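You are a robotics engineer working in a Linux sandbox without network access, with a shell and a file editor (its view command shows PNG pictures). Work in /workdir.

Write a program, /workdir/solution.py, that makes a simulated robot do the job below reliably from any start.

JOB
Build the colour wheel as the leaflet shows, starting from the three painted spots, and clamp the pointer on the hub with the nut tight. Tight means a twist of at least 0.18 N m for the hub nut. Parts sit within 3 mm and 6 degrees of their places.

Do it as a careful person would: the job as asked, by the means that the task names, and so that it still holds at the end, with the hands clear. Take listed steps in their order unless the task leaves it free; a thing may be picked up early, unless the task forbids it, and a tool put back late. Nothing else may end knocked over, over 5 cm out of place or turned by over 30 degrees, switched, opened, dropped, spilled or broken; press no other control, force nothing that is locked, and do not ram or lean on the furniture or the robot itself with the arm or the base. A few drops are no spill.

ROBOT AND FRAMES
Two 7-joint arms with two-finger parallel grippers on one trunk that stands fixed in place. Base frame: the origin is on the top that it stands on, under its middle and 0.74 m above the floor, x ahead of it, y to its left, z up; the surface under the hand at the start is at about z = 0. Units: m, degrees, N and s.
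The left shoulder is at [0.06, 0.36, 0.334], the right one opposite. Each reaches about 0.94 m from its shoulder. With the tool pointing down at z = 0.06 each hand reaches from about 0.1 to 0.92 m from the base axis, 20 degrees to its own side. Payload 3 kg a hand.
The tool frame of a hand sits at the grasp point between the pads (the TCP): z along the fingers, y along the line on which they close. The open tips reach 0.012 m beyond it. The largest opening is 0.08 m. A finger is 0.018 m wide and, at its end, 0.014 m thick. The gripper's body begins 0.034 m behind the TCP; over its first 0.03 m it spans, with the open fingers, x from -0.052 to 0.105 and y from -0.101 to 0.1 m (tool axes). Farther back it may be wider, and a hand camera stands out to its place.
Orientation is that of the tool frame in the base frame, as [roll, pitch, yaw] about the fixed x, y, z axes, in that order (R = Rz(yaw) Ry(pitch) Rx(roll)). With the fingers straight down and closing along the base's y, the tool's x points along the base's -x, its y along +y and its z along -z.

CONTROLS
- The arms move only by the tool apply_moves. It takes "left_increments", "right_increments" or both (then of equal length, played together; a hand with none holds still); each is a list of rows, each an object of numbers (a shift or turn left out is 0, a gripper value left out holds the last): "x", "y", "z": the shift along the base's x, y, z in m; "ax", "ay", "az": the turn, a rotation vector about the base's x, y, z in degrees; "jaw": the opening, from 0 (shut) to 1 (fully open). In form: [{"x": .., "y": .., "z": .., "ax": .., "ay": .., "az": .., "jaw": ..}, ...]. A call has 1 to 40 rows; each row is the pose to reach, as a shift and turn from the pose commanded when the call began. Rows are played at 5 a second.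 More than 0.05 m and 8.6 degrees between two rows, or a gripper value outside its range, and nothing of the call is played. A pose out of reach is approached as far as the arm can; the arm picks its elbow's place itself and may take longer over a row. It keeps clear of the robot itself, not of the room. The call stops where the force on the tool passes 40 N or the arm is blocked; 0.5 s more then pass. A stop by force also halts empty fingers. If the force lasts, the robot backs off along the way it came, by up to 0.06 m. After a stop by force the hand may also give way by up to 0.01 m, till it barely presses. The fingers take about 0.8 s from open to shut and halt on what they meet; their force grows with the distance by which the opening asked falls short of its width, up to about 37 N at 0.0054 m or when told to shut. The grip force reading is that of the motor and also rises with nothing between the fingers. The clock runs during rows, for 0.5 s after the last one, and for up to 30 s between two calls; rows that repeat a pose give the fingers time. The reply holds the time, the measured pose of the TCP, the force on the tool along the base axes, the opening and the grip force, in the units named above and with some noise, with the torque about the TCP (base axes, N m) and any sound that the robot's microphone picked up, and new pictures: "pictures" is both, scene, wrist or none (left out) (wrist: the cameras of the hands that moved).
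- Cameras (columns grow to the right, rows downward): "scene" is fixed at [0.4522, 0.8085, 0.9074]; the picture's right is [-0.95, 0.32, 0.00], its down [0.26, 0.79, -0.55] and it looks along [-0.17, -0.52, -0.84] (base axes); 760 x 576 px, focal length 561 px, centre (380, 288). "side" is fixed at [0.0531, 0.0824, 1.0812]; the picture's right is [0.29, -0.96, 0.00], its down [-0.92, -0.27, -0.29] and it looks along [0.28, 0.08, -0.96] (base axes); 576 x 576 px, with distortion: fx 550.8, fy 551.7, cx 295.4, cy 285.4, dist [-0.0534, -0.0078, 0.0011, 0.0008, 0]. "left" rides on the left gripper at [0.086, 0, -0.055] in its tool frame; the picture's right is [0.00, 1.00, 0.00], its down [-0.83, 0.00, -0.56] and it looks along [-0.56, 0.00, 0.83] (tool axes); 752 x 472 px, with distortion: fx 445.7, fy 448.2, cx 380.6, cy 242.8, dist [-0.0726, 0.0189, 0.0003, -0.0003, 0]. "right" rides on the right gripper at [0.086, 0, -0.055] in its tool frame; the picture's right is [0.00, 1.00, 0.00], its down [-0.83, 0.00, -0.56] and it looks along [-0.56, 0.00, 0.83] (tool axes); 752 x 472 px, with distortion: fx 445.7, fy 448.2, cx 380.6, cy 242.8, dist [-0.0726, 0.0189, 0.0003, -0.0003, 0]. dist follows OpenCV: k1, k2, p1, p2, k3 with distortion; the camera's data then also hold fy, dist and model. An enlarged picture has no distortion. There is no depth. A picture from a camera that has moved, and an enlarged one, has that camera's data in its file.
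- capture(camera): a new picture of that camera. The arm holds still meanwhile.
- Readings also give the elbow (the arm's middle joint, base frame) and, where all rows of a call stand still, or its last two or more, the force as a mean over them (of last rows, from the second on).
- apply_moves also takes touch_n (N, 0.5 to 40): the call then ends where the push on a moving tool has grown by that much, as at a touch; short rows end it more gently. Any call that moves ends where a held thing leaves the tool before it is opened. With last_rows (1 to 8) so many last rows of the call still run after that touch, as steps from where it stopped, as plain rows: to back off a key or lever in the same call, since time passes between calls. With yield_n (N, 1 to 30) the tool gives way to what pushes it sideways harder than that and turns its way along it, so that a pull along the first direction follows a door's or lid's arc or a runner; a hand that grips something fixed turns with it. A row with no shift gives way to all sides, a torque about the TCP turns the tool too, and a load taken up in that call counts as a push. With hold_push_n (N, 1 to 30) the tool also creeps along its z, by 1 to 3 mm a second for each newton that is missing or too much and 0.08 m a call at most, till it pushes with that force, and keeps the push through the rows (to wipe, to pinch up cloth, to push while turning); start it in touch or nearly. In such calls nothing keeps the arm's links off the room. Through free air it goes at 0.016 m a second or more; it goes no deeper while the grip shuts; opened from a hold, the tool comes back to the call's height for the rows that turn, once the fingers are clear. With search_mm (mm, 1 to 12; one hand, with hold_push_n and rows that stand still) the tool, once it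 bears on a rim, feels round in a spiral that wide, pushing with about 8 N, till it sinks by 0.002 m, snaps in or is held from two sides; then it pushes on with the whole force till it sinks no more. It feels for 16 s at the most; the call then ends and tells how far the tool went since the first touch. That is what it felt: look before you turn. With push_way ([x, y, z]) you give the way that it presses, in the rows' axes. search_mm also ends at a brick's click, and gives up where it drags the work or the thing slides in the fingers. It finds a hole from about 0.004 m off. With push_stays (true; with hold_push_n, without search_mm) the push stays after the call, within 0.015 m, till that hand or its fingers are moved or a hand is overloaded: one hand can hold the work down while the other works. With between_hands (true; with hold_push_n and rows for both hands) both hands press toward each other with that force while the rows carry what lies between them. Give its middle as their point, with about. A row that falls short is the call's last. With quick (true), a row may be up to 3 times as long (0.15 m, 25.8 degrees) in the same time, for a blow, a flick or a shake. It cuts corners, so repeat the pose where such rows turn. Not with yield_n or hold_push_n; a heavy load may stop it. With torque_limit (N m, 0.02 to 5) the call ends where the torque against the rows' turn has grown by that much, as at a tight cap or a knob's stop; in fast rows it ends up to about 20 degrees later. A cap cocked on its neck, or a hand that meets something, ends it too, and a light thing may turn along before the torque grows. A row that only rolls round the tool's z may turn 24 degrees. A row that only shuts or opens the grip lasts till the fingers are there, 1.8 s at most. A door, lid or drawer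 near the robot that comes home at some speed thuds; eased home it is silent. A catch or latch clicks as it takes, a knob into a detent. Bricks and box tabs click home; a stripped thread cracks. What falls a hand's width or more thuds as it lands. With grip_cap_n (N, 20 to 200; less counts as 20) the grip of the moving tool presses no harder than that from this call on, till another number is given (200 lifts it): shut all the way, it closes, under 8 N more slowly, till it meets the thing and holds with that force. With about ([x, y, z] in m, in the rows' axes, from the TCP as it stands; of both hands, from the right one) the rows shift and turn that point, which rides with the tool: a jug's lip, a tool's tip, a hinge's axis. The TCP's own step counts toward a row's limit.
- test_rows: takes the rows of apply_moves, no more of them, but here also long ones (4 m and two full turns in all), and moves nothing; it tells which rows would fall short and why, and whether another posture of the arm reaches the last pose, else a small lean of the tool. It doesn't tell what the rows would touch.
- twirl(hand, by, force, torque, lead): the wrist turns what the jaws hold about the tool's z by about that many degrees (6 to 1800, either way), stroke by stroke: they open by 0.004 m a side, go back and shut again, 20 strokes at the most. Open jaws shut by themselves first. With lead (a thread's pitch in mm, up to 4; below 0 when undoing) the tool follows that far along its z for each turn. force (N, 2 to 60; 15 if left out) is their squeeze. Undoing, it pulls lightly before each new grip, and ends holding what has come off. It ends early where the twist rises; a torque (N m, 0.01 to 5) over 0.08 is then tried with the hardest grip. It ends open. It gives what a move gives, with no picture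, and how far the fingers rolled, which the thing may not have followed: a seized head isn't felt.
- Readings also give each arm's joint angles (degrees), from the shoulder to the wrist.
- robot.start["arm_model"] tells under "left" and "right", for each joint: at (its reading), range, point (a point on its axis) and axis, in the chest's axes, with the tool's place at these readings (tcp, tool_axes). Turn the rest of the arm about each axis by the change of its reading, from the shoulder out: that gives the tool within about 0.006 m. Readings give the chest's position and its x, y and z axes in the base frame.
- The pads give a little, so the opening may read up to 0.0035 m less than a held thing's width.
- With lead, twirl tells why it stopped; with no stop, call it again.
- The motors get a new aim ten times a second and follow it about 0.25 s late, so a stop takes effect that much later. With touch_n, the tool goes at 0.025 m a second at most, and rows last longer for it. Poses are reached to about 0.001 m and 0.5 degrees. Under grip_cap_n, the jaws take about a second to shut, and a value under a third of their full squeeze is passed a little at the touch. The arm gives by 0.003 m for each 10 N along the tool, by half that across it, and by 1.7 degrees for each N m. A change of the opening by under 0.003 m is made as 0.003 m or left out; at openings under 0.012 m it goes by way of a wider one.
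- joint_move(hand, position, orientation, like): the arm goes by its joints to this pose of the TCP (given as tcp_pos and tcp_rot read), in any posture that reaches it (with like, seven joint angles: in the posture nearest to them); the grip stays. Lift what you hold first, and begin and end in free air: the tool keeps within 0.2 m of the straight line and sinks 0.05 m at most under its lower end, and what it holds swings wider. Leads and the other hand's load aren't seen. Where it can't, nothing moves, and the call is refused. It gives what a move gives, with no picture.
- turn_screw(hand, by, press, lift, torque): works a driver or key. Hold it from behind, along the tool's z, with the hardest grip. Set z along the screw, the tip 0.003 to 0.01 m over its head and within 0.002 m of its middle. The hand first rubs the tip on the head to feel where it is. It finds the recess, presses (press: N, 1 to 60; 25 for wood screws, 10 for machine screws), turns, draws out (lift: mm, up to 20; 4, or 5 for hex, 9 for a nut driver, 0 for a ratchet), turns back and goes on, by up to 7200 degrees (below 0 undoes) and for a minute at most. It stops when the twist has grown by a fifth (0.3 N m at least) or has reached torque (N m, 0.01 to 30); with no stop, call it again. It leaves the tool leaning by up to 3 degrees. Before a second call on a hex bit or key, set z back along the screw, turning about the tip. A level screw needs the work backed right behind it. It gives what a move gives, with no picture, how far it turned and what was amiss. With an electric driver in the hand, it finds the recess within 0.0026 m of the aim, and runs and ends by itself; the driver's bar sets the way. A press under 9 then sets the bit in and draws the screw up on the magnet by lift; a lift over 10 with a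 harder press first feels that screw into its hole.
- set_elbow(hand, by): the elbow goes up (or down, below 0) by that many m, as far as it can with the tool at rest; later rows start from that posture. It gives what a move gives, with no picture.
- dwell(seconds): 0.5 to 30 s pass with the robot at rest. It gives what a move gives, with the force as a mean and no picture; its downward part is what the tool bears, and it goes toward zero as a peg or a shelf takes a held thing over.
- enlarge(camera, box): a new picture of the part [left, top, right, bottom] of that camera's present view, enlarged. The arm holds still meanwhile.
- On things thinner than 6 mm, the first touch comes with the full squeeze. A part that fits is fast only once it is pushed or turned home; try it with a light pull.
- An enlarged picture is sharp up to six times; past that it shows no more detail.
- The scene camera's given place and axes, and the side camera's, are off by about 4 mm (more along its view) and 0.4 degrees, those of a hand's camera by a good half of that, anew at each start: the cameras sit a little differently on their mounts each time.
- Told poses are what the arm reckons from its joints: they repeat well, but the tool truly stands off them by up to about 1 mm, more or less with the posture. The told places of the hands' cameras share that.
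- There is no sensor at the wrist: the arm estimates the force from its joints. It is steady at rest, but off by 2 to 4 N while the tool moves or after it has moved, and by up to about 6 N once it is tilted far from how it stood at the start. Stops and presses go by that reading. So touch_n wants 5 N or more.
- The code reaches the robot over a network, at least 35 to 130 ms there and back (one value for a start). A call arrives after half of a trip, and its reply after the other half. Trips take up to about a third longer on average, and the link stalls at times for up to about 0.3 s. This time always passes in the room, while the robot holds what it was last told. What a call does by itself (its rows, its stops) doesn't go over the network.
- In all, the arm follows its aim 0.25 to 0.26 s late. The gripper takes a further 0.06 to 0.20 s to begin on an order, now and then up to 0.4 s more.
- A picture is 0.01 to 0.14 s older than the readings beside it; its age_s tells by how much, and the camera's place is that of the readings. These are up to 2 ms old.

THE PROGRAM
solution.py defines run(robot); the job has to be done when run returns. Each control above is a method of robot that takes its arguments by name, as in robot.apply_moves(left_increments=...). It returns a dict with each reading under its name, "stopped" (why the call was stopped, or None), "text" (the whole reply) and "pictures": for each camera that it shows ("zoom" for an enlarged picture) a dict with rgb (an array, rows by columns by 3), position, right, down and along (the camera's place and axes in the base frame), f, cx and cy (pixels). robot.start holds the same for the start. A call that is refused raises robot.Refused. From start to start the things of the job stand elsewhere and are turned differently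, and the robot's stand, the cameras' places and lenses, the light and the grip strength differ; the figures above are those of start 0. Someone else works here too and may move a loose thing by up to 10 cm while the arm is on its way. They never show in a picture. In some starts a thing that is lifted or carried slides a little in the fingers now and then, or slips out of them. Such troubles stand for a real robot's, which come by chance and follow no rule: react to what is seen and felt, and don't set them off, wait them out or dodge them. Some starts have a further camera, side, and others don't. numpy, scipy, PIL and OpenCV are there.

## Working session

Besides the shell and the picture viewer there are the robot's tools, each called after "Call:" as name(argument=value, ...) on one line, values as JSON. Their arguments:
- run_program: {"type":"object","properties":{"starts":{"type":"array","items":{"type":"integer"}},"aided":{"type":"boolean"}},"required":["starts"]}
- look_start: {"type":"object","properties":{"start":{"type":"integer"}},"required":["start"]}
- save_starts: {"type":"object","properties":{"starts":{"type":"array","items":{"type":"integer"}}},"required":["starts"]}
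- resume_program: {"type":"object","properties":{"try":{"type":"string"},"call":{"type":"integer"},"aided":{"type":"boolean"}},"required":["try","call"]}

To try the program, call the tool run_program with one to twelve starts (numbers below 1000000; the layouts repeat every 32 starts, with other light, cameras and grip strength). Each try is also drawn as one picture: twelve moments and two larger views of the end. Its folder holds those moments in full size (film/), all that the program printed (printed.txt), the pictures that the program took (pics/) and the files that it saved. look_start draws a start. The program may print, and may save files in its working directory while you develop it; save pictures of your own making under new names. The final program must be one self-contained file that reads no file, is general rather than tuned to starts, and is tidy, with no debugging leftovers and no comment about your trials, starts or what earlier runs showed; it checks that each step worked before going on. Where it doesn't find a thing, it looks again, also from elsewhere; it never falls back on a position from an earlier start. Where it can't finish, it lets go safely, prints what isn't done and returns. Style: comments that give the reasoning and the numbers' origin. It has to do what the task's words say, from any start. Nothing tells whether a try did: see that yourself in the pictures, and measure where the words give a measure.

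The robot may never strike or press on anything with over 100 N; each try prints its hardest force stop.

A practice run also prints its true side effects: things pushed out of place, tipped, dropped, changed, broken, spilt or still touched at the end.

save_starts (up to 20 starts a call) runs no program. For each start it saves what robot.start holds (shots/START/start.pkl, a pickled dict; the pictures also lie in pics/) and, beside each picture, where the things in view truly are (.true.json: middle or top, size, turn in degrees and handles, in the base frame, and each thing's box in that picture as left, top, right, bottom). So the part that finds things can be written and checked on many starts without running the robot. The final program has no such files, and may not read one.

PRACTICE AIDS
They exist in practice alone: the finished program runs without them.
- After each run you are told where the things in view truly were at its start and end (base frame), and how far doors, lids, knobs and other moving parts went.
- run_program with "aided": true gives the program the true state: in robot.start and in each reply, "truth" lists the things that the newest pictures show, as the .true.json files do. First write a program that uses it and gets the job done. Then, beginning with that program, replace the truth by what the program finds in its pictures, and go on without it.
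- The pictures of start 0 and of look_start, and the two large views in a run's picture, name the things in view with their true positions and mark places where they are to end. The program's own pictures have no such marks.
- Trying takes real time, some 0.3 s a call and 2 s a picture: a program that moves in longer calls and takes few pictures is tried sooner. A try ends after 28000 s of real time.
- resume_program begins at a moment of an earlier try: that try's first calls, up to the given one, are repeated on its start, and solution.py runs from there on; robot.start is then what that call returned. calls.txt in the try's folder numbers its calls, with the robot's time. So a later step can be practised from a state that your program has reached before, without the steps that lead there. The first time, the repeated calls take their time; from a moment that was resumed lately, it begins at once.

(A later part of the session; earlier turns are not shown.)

Call:
run_program(starts=[4096,4098,4100,4103,4105,4107,4111,4113,4114,4118,4120,4127])

```text
start 4096: the program ran to its end; ended at 1010 s after 636 calls; force stops 0; side effects: none; picture: runs/059_start4096/film.png
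truly, at the start (base frame, m): colour wheel disc middle [0.355, 0.2, 0.028], turned -90.0 degrees; primrose tint tile middle [0.423, -0.235, 0.011], turned -173.0 degrees; peach tint tile middle [0.395, -0.097, 0.011], turned -90.0 degrees; rose tint tile middle [0.395, 0.497, 0.011], turned -90.0 degrees; lilac tint tile middle [0.504, -0.14, 0.011], turned -130.0 degrees; sky tint tile middle [0.462, 0.014, 0.011], turned -12.0 degrees; mint tint tile middle [0.315, 0.405, 0.011], turned -90.0 degrees; yellow hue tile middle [0.247, 0.394, 0.011], turned 87.0 degrees; yellow orange hue tile middle [0.315, 0.497, 0.011], turned -90.0 degrees; orange hue tile middle [0.315, -0.097, 0.011], turned -90.0 degrees; red orange hue tile middle [0.315, 0.589, 0.011], turned -90.0 degrees; red hue tile middle [0.378, -0.016, 0.011], turned -92.0 degrees; red violet hue tile middle [0.395, 0.405, 0.011], turned -90.0 degrees; violet hue tile middle [0.422, -0.165, 0.011], turned -2.0 degrees; blue violet hue tile middle [0.235, 0.497, 0.011], turned -90.0 degrees; blue hue tile middle [0.208, -0.161, 0.011], turned -134.0 degrees
truly, at the end (base frame, m): colour wheel disc middle [0.356, 0.203, 0.028], turned -90.0 degrees; primrose tint tile middle [0.4, 0.203, 0.02], turned -90.0 degrees; peach tint tile middle [0.378, 0.164, 0.02], turned -150.0 degrees; rose tint tile middle [0.334, 0.165, 0.02], turned 150.0 degrees; lilac tint tile middle [0.311, 0.203, 0.02], turned 90.0 degrees; sky tint tile middle [0.334, 0.242, 0.02], turned 30.0 degrees; mint tint tile middle [0.378, 0.242, 0.02], turned -30.0 degrees; yellow hue tile middle [0.462, 0.203, 0.02], turned -90.0 degrees; yellow orange hue tile middle [0.448, 0.149, 0.02], turned -120.0 degrees; orange hue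 tile middle [0.409, 0.111, 0.02], turned -150.0 degrees; red orange hue tile middle [0.356, 0.096, 0.02], turned 180.0 degrees; red hue tile middle [0.302, 0.111, 0.02], turned 150.0 degrees; red violet hue tile middle [0.263, 0.15, 0.02], turned 120.0 degrees; violet hue tile middle [0.249, 0.204, 0.02], turned 90.0 degrees; blue violet hue tile middle [0.263, 0.257, 0.02], turned 60.0 degrees; blue hue tile middle [0.302, 0.296, 0.02], turned 30.0 degrees
The wheel is built and the nut is tight.

start 4098: the program ran to its end; ended at 1067 s after 666 calls; force stops 0; side effects: none; picture: runs/059_start4098/film.png
truly, at the start (base frame, m): colour wheel disc middle [0.355, 0.2, 0.028], turned -90.0 degrees; primrose tint tile middle [0.295, -0.244, 0.01], turned 80.0 degrees; peach tint tile middle [0.335, -0.109, 0.011], turned 135.0 degrees; rose tint tile middle [0.455, 0.628, 0.011], turned 111.0 degrees; lilac tint tile middle [0.246, -0.108, 0.011], turned -138.0 degrees; sky tint tile middle [0.48, 0.0, 0.011], turned -120.0 degrees; mint tint tile middle [0.315, 0.405, 0.011], turned -90.0 degrees; yellow hue tile middle [0.235, 0.405, 0.011], turned -90.0 degrees; yellow orange hue tile middle [0.282, 0.498, 0.011], turned 176.0 degrees; orange hue tile middle [0.371, -0.231, 0.011], turned 53.0 degrees; red orange hue tile middle [0.301, 0.616, 0.011], turned 87.0 degrees; red hue tile middle [0.331, -0.036, 0.011], turned 172.0 degrees; red violet hue tile middle [0.395, 0.405, 0.011], turned -90.0 degrees; violet hue tile middle [0.5, -0.16, 0.011], turned 30.0 degrees; blue violet hue tile middle [0.181, 0.496, 0.009], turned -28.0 degrees; blue hue tile middle [0.184, -0.237, 0.01], turned 20.0 degrees
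truly, at the end (base frame, m): colour wheel disc middle [0.355, 0.201, 0.028], turned -90.0 degrees; primrose tint tile middle [0.399, 0.201, 0.02], turned -90.0 degrees; peach tint tile middle [0.377, 0.162, 0.02], turned -150.0 degrees; rose tint tile middle [0.332, 0.163, 0.02], turned 150.0 degrees; lilac tint tile middle [0.31, 0.202, 0.02], turned 90.0 degrees; sky tint tile middle [0.333, 0.24, 0.02], turned 30.0 degrees; mint tint tile middle [0.377, 0.239, 0.02], turned -30.0 degrees; yellow hue tile middle [0.462, 0.201, 0.02], turned -91.0 degrees; yellow orange hue tile middle [0.448, 0.148, 0.02], turned -120.0 degrees; orange hue tile middle [0.408, 0.108, 0.02], turned -150.0 degrees; red orange hue tile middle [0.354, 0.094, 0.02], turned 180.0 degrees; red hue tile middle [0.301, 0.108, 0.02], turned 150.0 degrees; red violet hue tile middle [0.262, 0.148, 0.02], turned 120.0 degrees; violet hue tile middle [0.248, 0.202, 0.02], turned 90.0 degrees; blue violet hue tile middle [0.262, 0.255, 0.02], turned 60.0 degrees; blue hue tile middle [0.302, 0.294, 0.02], turned 30.0 degrees
The wheel is built and the nut is tight.

start 4100: the program ran to its end; ended at 1196 s after 735 calls; force stops 0; side effects: none; picture: runs/059_start4100/film.png
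truly, at the start (base frame, m): colour wheel disc middle [0.305, 0.25, 0.028], turned -90.0 degrees; primrose tint tile middle [0.431, -0.007, 0.011], turned 50.0 degrees; peach tint tile middle [0.306, -0.031, 0.011], turned -156.0 degrees; rose tint tile middle [0.31, 0.573, 0.011], turned -2.0 degrees; lilac tint tile middle [0.128, -0.063, 0.009], turned -126.0 degrees; sky tint tile middle [0.265, 0.045, 0.011], turned -90.0 degrees; mint tint tile middle [0.265, 0.455, 0.011], turned -90.0 degrees; yellow hue tile middle [0.185, 0.455, 0.011], turned -90.0 degrees; yellow orange hue tile middle [0.422, 0.671, 0.011], turned -161.0 degrees; orange hue tile middle [0.465, -0.093, 0.011], turned 86.0 degrees; red orange hue tile middle [0.27, 0.673, 0.011], turned -178.0 degrees; red hue tile middle [0.345, 0.045, 0.011], turned -90.0 degrees; red violet hue tile middle [0.345, 0.455, 0.011], turned -90.0 degrees; violet hue tile middle [0.359, -0.184, 0.011], turned 5.0 degrees; blue violet hue tile middle [0.161, 0.547, 0.011], turned -157.0 degrees; blue hue tile middle [0.231, -0.193, 0.01], turned -14.0 degrees
truly, at the end (base frame, m): colour wheel disc middle [0.306, 0.256, 0.028], turned -92.0 degrees; primrose tint tile middle [0.35, 0.254, 0.02], turned -91.0 degrees; peach tint tile middle [0.327, 0.217, 0.02], turned -152.0 degrees; rose tint tile middle [0.282, 0.218, 0.02], turned 148.0 degrees; lilac tint tile middle [0.262, 0.257, 0.02], turned 89.0 degrees; sky tint tile middle [0.284, 0.295, 0.02], turned 29.0 degrees; mint tint tile middle [0.329, 0.294, 0.02], turned -32.0 degrees; yellow hue tile middle [0.413, 0.253, 0.02], turned -92.0 degrees; yellow orange hue tile middle [0.397, 0.199, 0.02], turned -122.0 degrees; orange hue tile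 middle [0.356, 0.161, 0.02], turned -152.0 degrees; red orange hue tile middle [0.303, 0.148, 0.02], turned 178.0 degrees; red hue tile middle [0.25, 0.165, 0.02], turned 148.0 degrees; red violet hue tile middle [0.212, 0.205, 0.02], turned 118.0 degrees; violet hue tile middle [0.199, 0.259, 0.02], turned 88.0 degrees; blue violet hue tile middle [0.215, 0.312, 0.02], turned 58.0 degrees; blue hue tile middle [0.255, 0.35, 0.02], turned 28.0 degrees
The wheel is built and the nut is tight.

start 4103: the program ran to its end; ended at 1087 s after 659 calls; force stops 0; side effects: none; picture: runs/059_start4103/film.png
truly, at the start (base frame, m): colour wheel disc middle [0.34, 0.296, 0.028], turned -90.0 degrees; primrose tint tile middle [0.304, -0.142, 0.011], turned -77.0 degrees; peach tint tile middle [0.487, -0.065, 0.011], turned -156.0 degrees; rose tint tile middle [0.372, 0.578, 0.011], turned 172.0 degrees; lilac tint tile middle [0.226, -0.01, 0.011], turned 165.0 degrees; sky tint tile middle [0.299, 0.091, 0.011], turned -90.0 degrees; mint tint tile middle [0.301, 0.501, 0.011], turned -90.0 degrees; yellow hue tile middle [0.182, 0.508, 0.011], turned -158.0 degrees; yellow orange hue tile middle [0.386, 0.683, 0.011], turned 145.0 degrees; orange hue tile middle [0.299, -0.001, 0.011], turned -90.0 degrees; red orange hue tile middle [0.293, 0.72, 0.011], turned 3.0 degrees; red hue tile middle [0.376, 0.044, 0.011], turned -166.0 degrees; red violet hue tile middle [0.381, 0.501, 0.011], turned -90.0 degrees; violet hue tile middle [0.394, -0.151, 0.01], turned -13.0 degrees; blue violet hue tile middle [0.183, 0.596, 0.011], turned -55.0 degrees; blue hue tile middle [0.186, -0.09, 0.011], turned -18.0 degrees
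truly, at the end (base frame, m): colour wheel disc middle [0.339, 0.296, 0.028], turned -99.0 degrees; primrose tint tile middle [0.384, 0.289, 0.02], turned -99.0 degrees; peach tint tile middle [0.356, 0.254, 0.02], turned -159.0 degrees; rose tint tile middle [0.311, 0.262, 0.02], turned 141.0 degrees; lilac tint tile middle [0.296, 0.303, 0.02], turned 81.0 degrees; sky tint tile middle [0.323, 0.338, 0.02], turned 21.0 degrees; mint tint tile middle [0.368, 0.331, 0.02], turned -39.0 degrees; yellow hue tile middle [0.445, 0.28, 0.02], turned -100.0 degrees; yellow orange hue tile middle [0.423, 0.229, 0.02], turned -129.0 degrees; orange hue tile middle [0.378, 0.196, 0.02], turned -159.0 degrees; red orange hue tile middle [0.323, 0.191, 0.02], turned 171.0 degrees; red hue tile middle [0.272, 0.213, 0.02], turned 141.0 degrees; red violet hue tile middle [0.239, 0.258, 0.02], turned 111.0 degrees; violet hue tile middle [0.234, 0.313, 0.02], turned 81.0 degrees; blue violet hue tile middle [0.256, 0.363, 0.02], turned 51.0 degrees; blue hue tile middle [0.301, 0.396, 0.02], turned 21.0 degrees
The wheel is built and the nut is tight.

start 4105: the program ran to its end; ended at 1185 s after 707 calls; force stops 0; side effects: none; picture: runs/059_start4105/film.png
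truly, at the start (base frame, m): colour wheel disc middle [0.355, 0.25, 0.028], turned -90.0 degrees; primrose tint tile middle [0.315, -0.139, 0.011], turned -90.0 degrees; peach tint tile middle [0.185, -0.083, 0.01], turned 6.0 degrees; rose tint tile middle [0.457, 0.674, 0.011], turned 89.0 degrees; lilac tint tile middle [0.216, -0.022, 0.011], turned 177.0 degrees; sky tint tile middle [0.353, 0.048, 0.011], turned -74.0 degrees; mint tint tile middle [0.315, 0.455, 0.011], turned -90.0 degrees; yellow hue tile middle [0.253, 0.474, 0.011], turned 173.0 degrees; yellow orange hue tile middle [0.315, 0.547, 0.011], turned -90.0 degrees; orange hue tile middle [0.472, 0.007, 0.011], turned 20.0 degrees; red orange hue tile middle [0.315, 0.639, 0.011], turned -90.0 degrees; red hue tile middle [0.31, -0.046, 0.011], turned 110.0 degrees; red violet hue tile middle [0.395, 0.455, 0.011], turned -90.0 degrees; violet hue tile middle [0.401, -0.094, 0.011], turned -177.0 degrees; blue violet hue tile middle [0.235, 0.547, 0.011], turned -90.0 degrees; blue hue tile middle [0.241, -0.167, 0.011], turned -95.0 degrees
truly, at the end (base frame, m): colour wheel disc middle [0.355, 0.249, 0.028], turned -109.0 degrees; primrose tint tile middle [0.397, 0.235, 0.02], turned -109.0 degrees; peach tint tile middle [0.363, 0.205, 0.02], turned -169.0 degrees; rose tint tile middle [0.321, 0.22, 0.02], turned 131.0 degrees; lilac tint tile middle [0.313, 0.264, 0.02], turned 71.0 degrees; sky tint tile middle [0.347, 0.293, 0.02], turned 11.0 degrees; mint tint tile middle [0.388, 0.278, 0.02], turned -49.0 degrees; yellow hue tile middle [0.456, 0.215, 0.02], turned -109.0 degrees; yellow orange hue tile middle [0.425, 0.169, 0.02], turned -139.0 degrees; orange hue tile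 middle [0.376, 0.144, 0.02], turned -169.0 degrees; red orange hue tile middle [0.32, 0.148, 0.02], turned 161.0 degrees; red hue tile middle [0.275, 0.179, 0.02], turned 131.0 degrees; red violet hue tile middle [0.25, 0.228, 0.02], turned 101.0 degrees; violet hue tile middle [0.254, 0.284, 0.02], turned 71.0 degrees; blue violet hue tile middle [0.284, 0.33, 0.02], turned 41.0 degrees; blue hue tile middle [0.335, 0.354, 0.02], turned 11.0 degrees
The wheel is built and the nut is tight.

start 4107: the program ran to its end; ended at 964 s after 629 calls; force stops 1, the hardest at 40 N; side effects: none; picture: runs/059_start4107/film.png
truly, at the start (base frame, m): colour wheel disc middle [0.355, 0.2, 0.028], turned -90.0 degrees; primrose tint tile middle [0.315, -0.189, 0.011], turned -90.0 degrees; peach tint tile middle [0.501, -0.147, 0.011], turned 40.0 degrees; rose tint tile middle [0.531, 0.512, 0.009], turned 121.0 degrees; lilac tint tile middle [0.234, -0.139, 0.011], turned -19.0 degrees; sky tint tile middle [0.315, -0.005, 0.011], turned -90.0 degrees; mint tint tile middle [0.315, 0.405, 0.011], turned -90.0 degrees; yellow hue tile middle [0.235, 0.405, 0.011], turned -90.0 degrees; yellow orange hue tile middle [0.312, 0.483, 0.011], turned -163.0 degrees; orange hue tile middle [0.332, -0.092, 0.011], turned 111.0 degrees; red orange hue tile middle [0.315, 0.589, 0.011], turned -90.0 degrees; red hue tile middle [0.472, 0.003, 0.011], turned 61.0 degrees; red violet hue tile middle [0.42, 0.608, 0.011], turned -86.0 degrees; violet hue tile middle [0.405, -0.235, 0.011], turned 133.0 degrees; blue violet hue tile middle [0.198, 0.539, 0.011], turned -28.0 degrees; blue hue tile middle [0.242, -0.221, 0.011], turned 11.0 degrees
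truly, at the end (base frame, m): colour wheel disc middle [0.355, 0.201, 0.028], turned -90.0 degrees; primrose tint tile middle [0.399, 0.201, 0.02], turned -90.0 degrees; peach tint tile middle [0.377, 0.163, 0.02], turned -150.0 degrees; rose tint tile middle [0.332, 0.163, 0.02], turned 150.0 degrees; lilac tint tile middle [0.31, 0.202, 0.02], turned 90.0 degrees; sky tint tile middle [0.333, 0.241, 0.02], turned 30.0 degrees; mint tint tile middle [0.377, 0.24, 0.02], turned -30.0 degrees; yellow hue tile middle [0.462, 0.201, 0.02], turned -90.0 degrees; yellow orange hue tile middle [0.447, 0.147, 0.02], turned -120.0 degrees; orange hue tile middle [0.408, 0.109, 0.02], turned -150.0 degrees; red orange hue tile middle [0.354, 0.094, 0.02], turned 180.0 degrees; red hue tile middle [0.301, 0.109, 0.02], turned 150.0 degrees; red violet hue tile middle [0.262, 0.148, 0.02], turned 120.0 degrees; violet hue tile middle [0.248, 0.202, 0.02], turned 89.0 degrees; blue violet hue tile middle [0.262, 0.256, 0.02], turned 60.0 degrees; blue hue tile middle [0.301, 0.295, 0.02], turned 30.0 degrees
The wheel is built and the nut is tight.

start 4111: the program ran to its end; ended at 1057 s after 655 calls; force stops 0; side effects: none; picture: runs/059_start4111/film.png
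truly, at the start (base frame, m): colour wheel disc middle [0.355, 0.2, 0.028], turned -90.0 degrees; primrose tint tile middle [0.297, -0.186, 0.011], turned -98.0 degrees; peach tint tile middle [0.383, -0.23, 0.011], turned 116.0 degrees; rose tint tile middle [0.4, 0.518, 0.011], turned -75.0 degrees; lilac tint tile middle [0.185, -0.131, 0.01], turned 4.0 degrees; sky tint tile middle [0.268, -0.023, 0.011], turned 12.0 degrees; mint tint tile middle [0.315, 0.405, 0.011], turned -90.0 degrees; yellow hue tile middle [0.211, 0.389, 0.011], turned 0.0 degrees; yellow orange hue tile middle [0.407, 0.405, 0.011], turned 169.0 degrees; orange hue tile middle [0.315, -0.097, 0.011], turned -90.0 degrees; red orange hue tile middle [0.305, 0.596, 0.011], turned -101.0 degrees; red hue tile middle [0.406, 0.004, 0.011], turned -78.0 degrees; red violet hue tile middle [0.486, 0.615, 0.011], turned -114.0 degrees; violet hue tile middle [0.476, -0.103, 0.011], turned -85.0 degrees; blue violet hue tile middle [0.194, 0.555, 0.011], turned -40.0 degrees; blue hue tile middle [0.2, -0.216, 0.011], turned -105.0 degrees
truly, at the end (base frame, m): colour wheel disc middle [0.356, 0.199, 0.028], turned -110.0 degrees; primrose tint tile middle [0.398, 0.183, 0.02], turned -110.0 degrees; peach tint tile middle [0.363, 0.154, 0.02], turned -171.0 degrees; rose tint tile middle [0.322, 0.17, 0.02], turned 129.0 degrees; lilac tint tile middle [0.314, 0.214, 0.02], turned 70.0 degrees; sky tint tile middle [0.349, 0.243, 0.02], turned 10.0 degrees; mint tint tile middle [0.391, 0.227, 0.02], turned -50.0 degrees; yellow hue tile middle [0.457, 0.161, 0.02], turned -110.0 degrees; yellow orange hue tile middle [0.424, 0.116, 0.02], turned -140.0 degrees; orange hue tile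 middle [0.374, 0.093, 0.02], turned -171.0 degrees; red orange hue tile middle [0.319, 0.098, 0.02], turned 160.0 degrees; red hue tile middle [0.274, 0.131, 0.02], turned 130.0 degrees; red violet hue tile middle [0.25, 0.18, 0.02], turned 100.0 degrees; violet hue tile middle [0.256, 0.236, 0.02], turned 70.0 degrees; blue violet hue tile middle [0.288, 0.281, 0.02], turned 40.0 degrees; blue hue tile middle [0.338, 0.304, 0.02], turned 10.0 degrees
The wheel is built and the nut is tight.

start 4113: the program ran to its end; ended at 1040 s after 652 calls; force stops 0; side effects: none; picture: runs/059_start4113/film.png
truly, at the start (base frame, m): colour wheel disc middle [0.355, 0.2, 0.028], turned -90.0 degrees; primrose tint tile middle [0.315, -0.189, 0.011], turned -90.0 degrees; peach tint tile middle [0.31, -0.021, 0.011], turned -175.0 degrees; rose tint tile middle [0.389, 0.514, 0.011], turned 131.0 degrees; lilac tint tile middle [0.236, -0.142, 0.011], turned 170.0 degrees; sky tint tile middle [0.488, -0.226, 0.011], turned 143.0 degrees; mint tint tile middle [0.329, 0.421, 0.011], turned -2.0 degrees; yellow hue tile middle [0.209, 0.39, 0.011], turned -176.0 degrees; yellow orange hue tile middle [0.315, 0.497, 0.011], turned -90.0 degrees; orange hue tile middle [0.315, -0.097, 0.011], turned -90.0 degrees; red orange hue tile middle [0.315, 0.589, 0.011], turned -90.0 degrees; red hue tile middle [0.463, -0.025, 0.011], turned -105.0 degrees; red violet hue tile middle [0.395, 0.405, 0.011], turned -90.0 degrees; violet hue tile middle [0.395, -0.189, 0.011], turned -90.0 degrees; blue violet hue tile middle [0.182, 0.475, 0.01], turned 81.0 degrees; blue hue tile middle [0.208, -0.25, 0.01], turned 136.0 degrees
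truly, at the end (base frame, m): colour wheel disc middle [0.355, 0.197, 0.028], turned -109.0 degrees; primrose tint tile middle [0.398, 0.183, 0.02], turned -109.0 degrees; peach tint tile middle [0.364, 0.153, 0.02], turned -169.0 degrees; rose tint tile middle [0.322, 0.168, 0.02], turned 131.0 degrees; lilac tint tile middle [0.313, 0.212, 0.02], turned 71.0 degrees; sky tint tile middle [0.347, 0.241, 0.02], turned 11.0 degrees; mint tint tile middle [0.389, 0.226, 0.02], turned -49.0 degrees; yellow hue tile middle [0.456, 0.163, 0.02], turned -109.0 degrees; yellow orange hue tile middle [0.426, 0.117, 0.02], turned -139.0 degrees; orange hue tile middle [0.376, 0.093, 0.02], turned -169.0 degrees; red orange hue tile middle [0.321, 0.096, 0.02], turned 161.0 degrees; red hue tile middle [0.275, 0.127, 0.02], turned 131.0 degrees; red violet hue tile middle [0.25, 0.176, 0.02], turned 101.0 degrees; violet hue tile middle [0.254, 0.232, 0.02], turned 71.0 degrees; blue violet hue tile middle [0.285, 0.278, 0.02], turned 41.0 degrees; blue hue tile middle [0.335, 0.302, 0.02], turned 11.0 degrees
The wheel is built and the nut is tight.

start 4114: the program ran to its end; ended at 1015 s after 631 calls; force stops 0; side effects: none; picture: runs/059_start4114/film.png
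truly, at the start (base frame, m): colour wheel disc middle [0.355, 0.2, 0.028], turned -90.0 degrees; primrose tint tile middle [0.394, -0.125, 0.011], turned 21.0 degrees; peach tint tile middle [0.477, -0.151, 0.011], turned -135.0 degrees; rose tint tile middle [0.384, 0.613, 0.011], turned 63.0 degrees; lilac tint tile middle [0.235, -0.097, 0.011], turned -90.0 degrees; sky tint tile middle [0.324, -0.023, 0.011], turned 2.0 degrees; mint tint tile middle [0.302, 0.417, 0.011], turned -176.0 degrees; yellow hue tile middle [0.235, 0.405, 0.011], turned -90.0 degrees; yellow orange hue tile middle [0.39, 0.495, 0.011], turned -175.0 degrees; orange hue tile middle [0.315, -0.097, 0.011], turned -90.0 degrees; red orange hue tile middle [0.315, 0.589, 0.011], turned -90.0 degrees; red hue tile middle [0.395, -0.005, 0.011], turned -90.0 degrees; red violet hue tile middle [0.395, 0.405, 0.011], turned -90.0 degrees; violet hue tile middle [0.434, -0.25, 0.009], turned 81.0 degrees; blue violet hue tile middle [0.19, 0.516, 0.011], turned -6.0 degrees; blue hue tile middle [0.241, -0.219, 0.011], turned 145.0 degrees
truly, at the end (base frame, m): colour wheel disc middle [0.354, 0.204, 0.028], turned -109.0 degrees; primrose tint tile middle [0.396, 0.189, 0.02], turned -109.0 degrees; peach tint tile middle [0.363, 0.16, 0.02], turned -169.0 degrees; rose tint tile middle [0.321, 0.175, 0.02], turned 131.0 degrees; lilac tint tile middle [0.313, 0.219, 0.02], turned 70.0 degrees; sky tint tile middle [0.346, 0.248, 0.02], turned 11.0 degrees; mint tint tile middle [0.389, 0.233, 0.02], turned -49.0 degrees; yellow hue tile middle [0.455, 0.169, 0.02], turned -109.0 degrees; yellow orange hue tile middle [0.424, 0.123, 0.02], turned -139.0 degrees; orange hue tile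 middle [0.374, 0.099, 0.02], turned -169.0 degrees; red orange hue tile middle [0.319, 0.103, 0.02], turned 161.0 degrees; red hue tile middle [0.273, 0.135, 0.02], turned 131.0 degrees; red violet hue tile middle [0.249, 0.184, 0.02], turned 101.0 degrees; violet hue tile middle [0.254, 0.24, 0.02], turned 71.0 degrees; blue violet hue tile middle [0.285, 0.286, 0.02], turned 41.0 degrees; blue hue tile middle [0.335, 0.31, 0.02], turned 11.0 degrees
The wheel is built and the nut is tight.

start 4118: the program ran to its end; ended at 1067 s after 668 calls; force stops 0; side effects: none; picture: runs/059_start4118/film.png
truly, at the start (base frame, m): colour wheel disc middle [0.355, 0.25, 0.028], turned -90.0 degrees; primrose tint tile middle [0.279, -0.134, 0.011], turned 97.0 degrees; peach tint tile middle [0.352, -0.042, 0.011], turned -20.0 degrees; rose tint tile middle [0.395, 0.547, 0.011], turned -90.0 degrees; lilac tint tile middle [0.201, -0.041, 0.011], turned -10.0 degrees; sky tint tile middle [0.382, 0.039, 0.011], turned -49.0 degrees; mint tint tile middle [0.471, 0.689, 0.011], turned 175.0 degrees; yellow hue tile middle [0.216, 0.429, 0.011], turned -4.0 degrees; yellow orange hue tile middle [0.318, 0.529, 0.011], turned 19.0 degrees; orange hue tile middle [0.387, -0.118, 0.011], turned -177.0 degrees; red orange hue tile middle [0.337, 0.632, 0.011], turned 80.0 degrees; red hue tile middle [0.479, -0.105, 0.011], turned -160.0 degrees; red violet hue tile middle [0.336, 0.444, 0.011], turned 109.0 degrees; violet hue tile middle [0.454, -0.199, 0.01], turned 130.0 degrees; blue violet hue tile middle [0.184, 0.548, 0.01], turned 102.0 degrees; blue hue tile middle [0.186, -0.198, 0.009], turned 117.0 degrees
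truly, at the end (base frame, m): colour wheel disc middle [0.356, 0.251, 0.028], turned -110.0 degrees; primrose tint tile middle [0.397, 0.236, 0.02], turned -109.0 degrees; peach tint tile middle [0.364, 0.207, 0.02], turned -170.0 degrees; rose tint tile middle [0.322, 0.222, 0.02], turned 130.0 degrees; lilac tint tile middle [0.313, 0.266, 0.02], turned 70.0 degrees; sky tint tile middle [0.347, 0.295, 0.02], turned 10.0 degrees; mint tint tile middle [0.39, 0.28, 0.02], turned -50.0 degrees; yellow hue tile middle [0.456, 0.215, 0.02], turned -109.0 degrees; yellow orange hue tile middle [0.425, 0.17, 0.02], turned -140.0 degrees; orange hue tile middle [0.375, 0.146, 0.02], turned -170.0 degrees; red orange hue tile middle [0.32, 0.151, 0.02], turned 160.0 degrees; red hue tile middle [0.274, 0.182, 0.02], turned 130.0 degrees; red violet hue tile middle [0.251, 0.232, 0.02], turned 100.0 degrees; violet hue tile middle [0.255, 0.287, 0.02], turned 70.0 degrees; blue violet hue tile middle [0.286, 0.333, 0.02], turned 40.0 degrees; blue hue tile middle [0.336, 0.357, 0.02], turned 10.0 degrees
The wheel is built and the nut is tight.

start 4120: the program ran to its end; ended at 1122 s after 701 calls; force stops 0; side effects: none; picture: runs/059_start4120/film.png
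truly, at the start (base frame, m): colour wheel disc middle [0.355, 0.2, 0.028], turned -90.0 degrees; primrose tint tile middle [0.286, -0.225, 0.011], turned 82.0 degrees; peach tint tile middle [0.45, 0.007, 0.011], turned -174.0 degrees; rose tint tile middle [0.395, 0.497, 0.011], turned -90.0 degrees; lilac tint tile middle [0.235, -0.097, 0.011], turned -90.0 degrees; sky tint tile middle [0.334, -0.002, 0.011], turned -177.0 degrees; mint tint tile middle [0.315, 0.405, 0.011], turned -90.0 degrees; yellow hue tile middle [0.235, 0.405, 0.011], turned -90.0 degrees; yellow orange hue tile middle [0.298, 0.493, 0.011], turned -2.0 degrees; orange hue tile middle [0.315, -0.097, 0.011], turned -90.0 degrees; red orange hue tile middle [0.294, 0.596, 0.011], turned 92.0 degrees; red hue tile middle [0.493, -0.185, 0.011], turned -86.0 degrees; red violet hue tile middle [0.356, 0.626, 0.011], turned -96.0 degrees; violet hue tile middle [0.399, -0.223, 0.011], turned 164.0 degrees; blue violet hue tile middle [0.217, 0.509, 0.011], turned -3.0 degrees; blue hue tile middle [0.213, -0.207, 0.011], turned 64.0 degrees
truly, at the end (base frame, m): colour wheel disc middle [0.354, 0.202, 0.028], turned -90.0 degrees; primrose tint tile middle [0.398, 0.202, 0.02], turned -89.0 degrees; peach tint tile middle [0.377, 0.163, 0.02], turned -149.0 degrees; rose tint tile middle [0.332, 0.162, 0.02], turned 150.0 degrees; lilac tint tile middle [0.31, 0.202, 0.02], turned 90.0 degrees; sky tint tile middle [0.332, 0.241, 0.02], turned 30.0 degrees; mint tint tile middle [0.376, 0.24, 0.02], turned -30.0 degrees; yellow hue tile middle [0.461, 0.203, 0.02], turned -90.0 degrees; yellow orange hue tile middle [0.446, 0.149, 0.02], turned -119.0 degrees; orange hue tile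 middle [0.408, 0.109, 0.02], turned -150.0 degrees; red orange hue tile middle [0.355, 0.094, 0.02], turned -180.0 degrees; red hue tile middle [0.3, 0.109, 0.02], turned 150.0 degrees; red violet hue tile middle [0.262, 0.147, 0.02], turned 120.0 degrees; violet hue tile middle [0.247, 0.201, 0.02], turned 90.0 degrees; blue violet hue tile middle [0.261, 0.254, 0.02], turned 60.0 degrees; blue hue tile middle [0.3, 0.294, 0.02], turned 30.0 degrees
The wheel is built and the nut is tight.

start 4127: the program ran to its end; ended at 1113 s after 693 calls; force stops 0; side effects: none; picture: runs/059_start4127/film.png
truly, at the start (base frame, m): colour wheel disc middle [0.355, 0.3, 0.028], turned -90.0 degrees; primrose tint tile middle [0.366, -0.109, 0.011], turned -141.0 degrees; peach tint tile middle [0.387, -0.024, 0.011], turned -130.0 degrees; rose tint tile middle [0.341, 0.491, 0.011], turned 86.0 degrees; lilac tint tile middle [0.181, -0.034, 0.009], turned 79.0 degrees; sky tint tile middle [0.465, 0.096, 0.011], turned -86.0 degrees; mint tint tile middle [0.408, 0.498, 0.011], turned -96.0 degrees; yellow hue tile middle [0.182, 0.487, 0.01], turned 10.0 degrees; yellow orange hue tile middle [0.334, 0.602, 0.011], turned 98.0 degrees; orange hue tile middle [0.293, 0.041, 0.011], turned 138.0 degrees; red orange hue tile middle [0.328, 0.689, 0.011], turned -170.0 degrees; red hue tile middle [0.472, -0.059, 0.011], turned -27.0 degrees; red violet hue tile middle [0.527, 0.668, 0.01], turned -90.0 degrees; violet hue tile middle [0.452, -0.141, 0.011], turned 33.0 degrees; blue violet hue tile middle [0.191, 0.595, 0.011], turned -178.0 degrees; blue hue tile middle [0.251, -0.126, 0.011], turned -129.0 degrees
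truly, at the end (base frame, m): colour wheel disc middle [0.355, 0.299, 0.028], turned -99.0 degrees; primrose tint tile middle [0.4, 0.293, 0.02], turned -99.0 degrees; peach tint tile middle [0.372, 0.258, 0.02], turned -159.0 degrees; rose tint tile middle [0.327, 0.265, 0.02], turned 142.0 degrees; lilac tint tile middle [0.311, 0.306, 0.02], turned 82.0 degrees; sky tint tile middle [0.338, 0.341, 0.02], turned 21.0 degrees; mint tint tile middle [0.383, 0.334, 0.02], turned -39.0 degrees; yellow hue tile middle [0.461, 0.283, 0.02], turned -98.0 degrees; yellow orange hue tile middle [0.439, 0.233, 0.02], turned -129.0 degrees; orange hue tile middle [0.394, 0.2, 0.02], turned -159.0 degrees; red orange hue tile middle [0.339, 0.194, 0.02], turned 172.0 degrees; red hue tile middle [0.289, 0.216, 0.02], turned 141.0 degrees; red violet hue tile middle [0.256, 0.261, 0.02], turned 111.0 degrees; violet hue tile middle [0.249, 0.315, 0.02], turned 81.0 degrees; blue violet hue tile middle [0.272, 0.366, 0.02], turned 52.0 degrees; blue hue tile middle [0.316, 0.398, 0.02], turned 21.0 degrees
The wheel is built and the nut is tight.
```

```bash
cd /workdir && cat > dev/m2.py <<'E'
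import sys,glob,cv2,numpy as np
top,close=[],[]
for run in sorted(glob.glob(f'runs/{sys.argv[1]}_start*')):
    fs=[f for f in sorted(glob.glob(run+'/pics/*.png')) if 'left' in f or 'right' in f]
    im=cv2.imread(fs[-1])[20:460,150:610].copy(); cv2.putText(im,run[-4:],(3,20),0,.7,(255,255,255),2); top.append(im)
    im=cv2.imread(fs[-2])[172:472,150:610].copy(); cv2.putText(im,run[-4:],(3,20),0,.7,(255,255,255),2); close.append(im)
for ims,o in ((top,'a'),(close,'b')):
    cv2.imwrite(f'dev/m_{o}.png',np.vstack([np.hstack(ims[i:i+4]) for i in range(0,12,4)]))
E
python3 dev/m2.py 059
```

```text
(no output)
```

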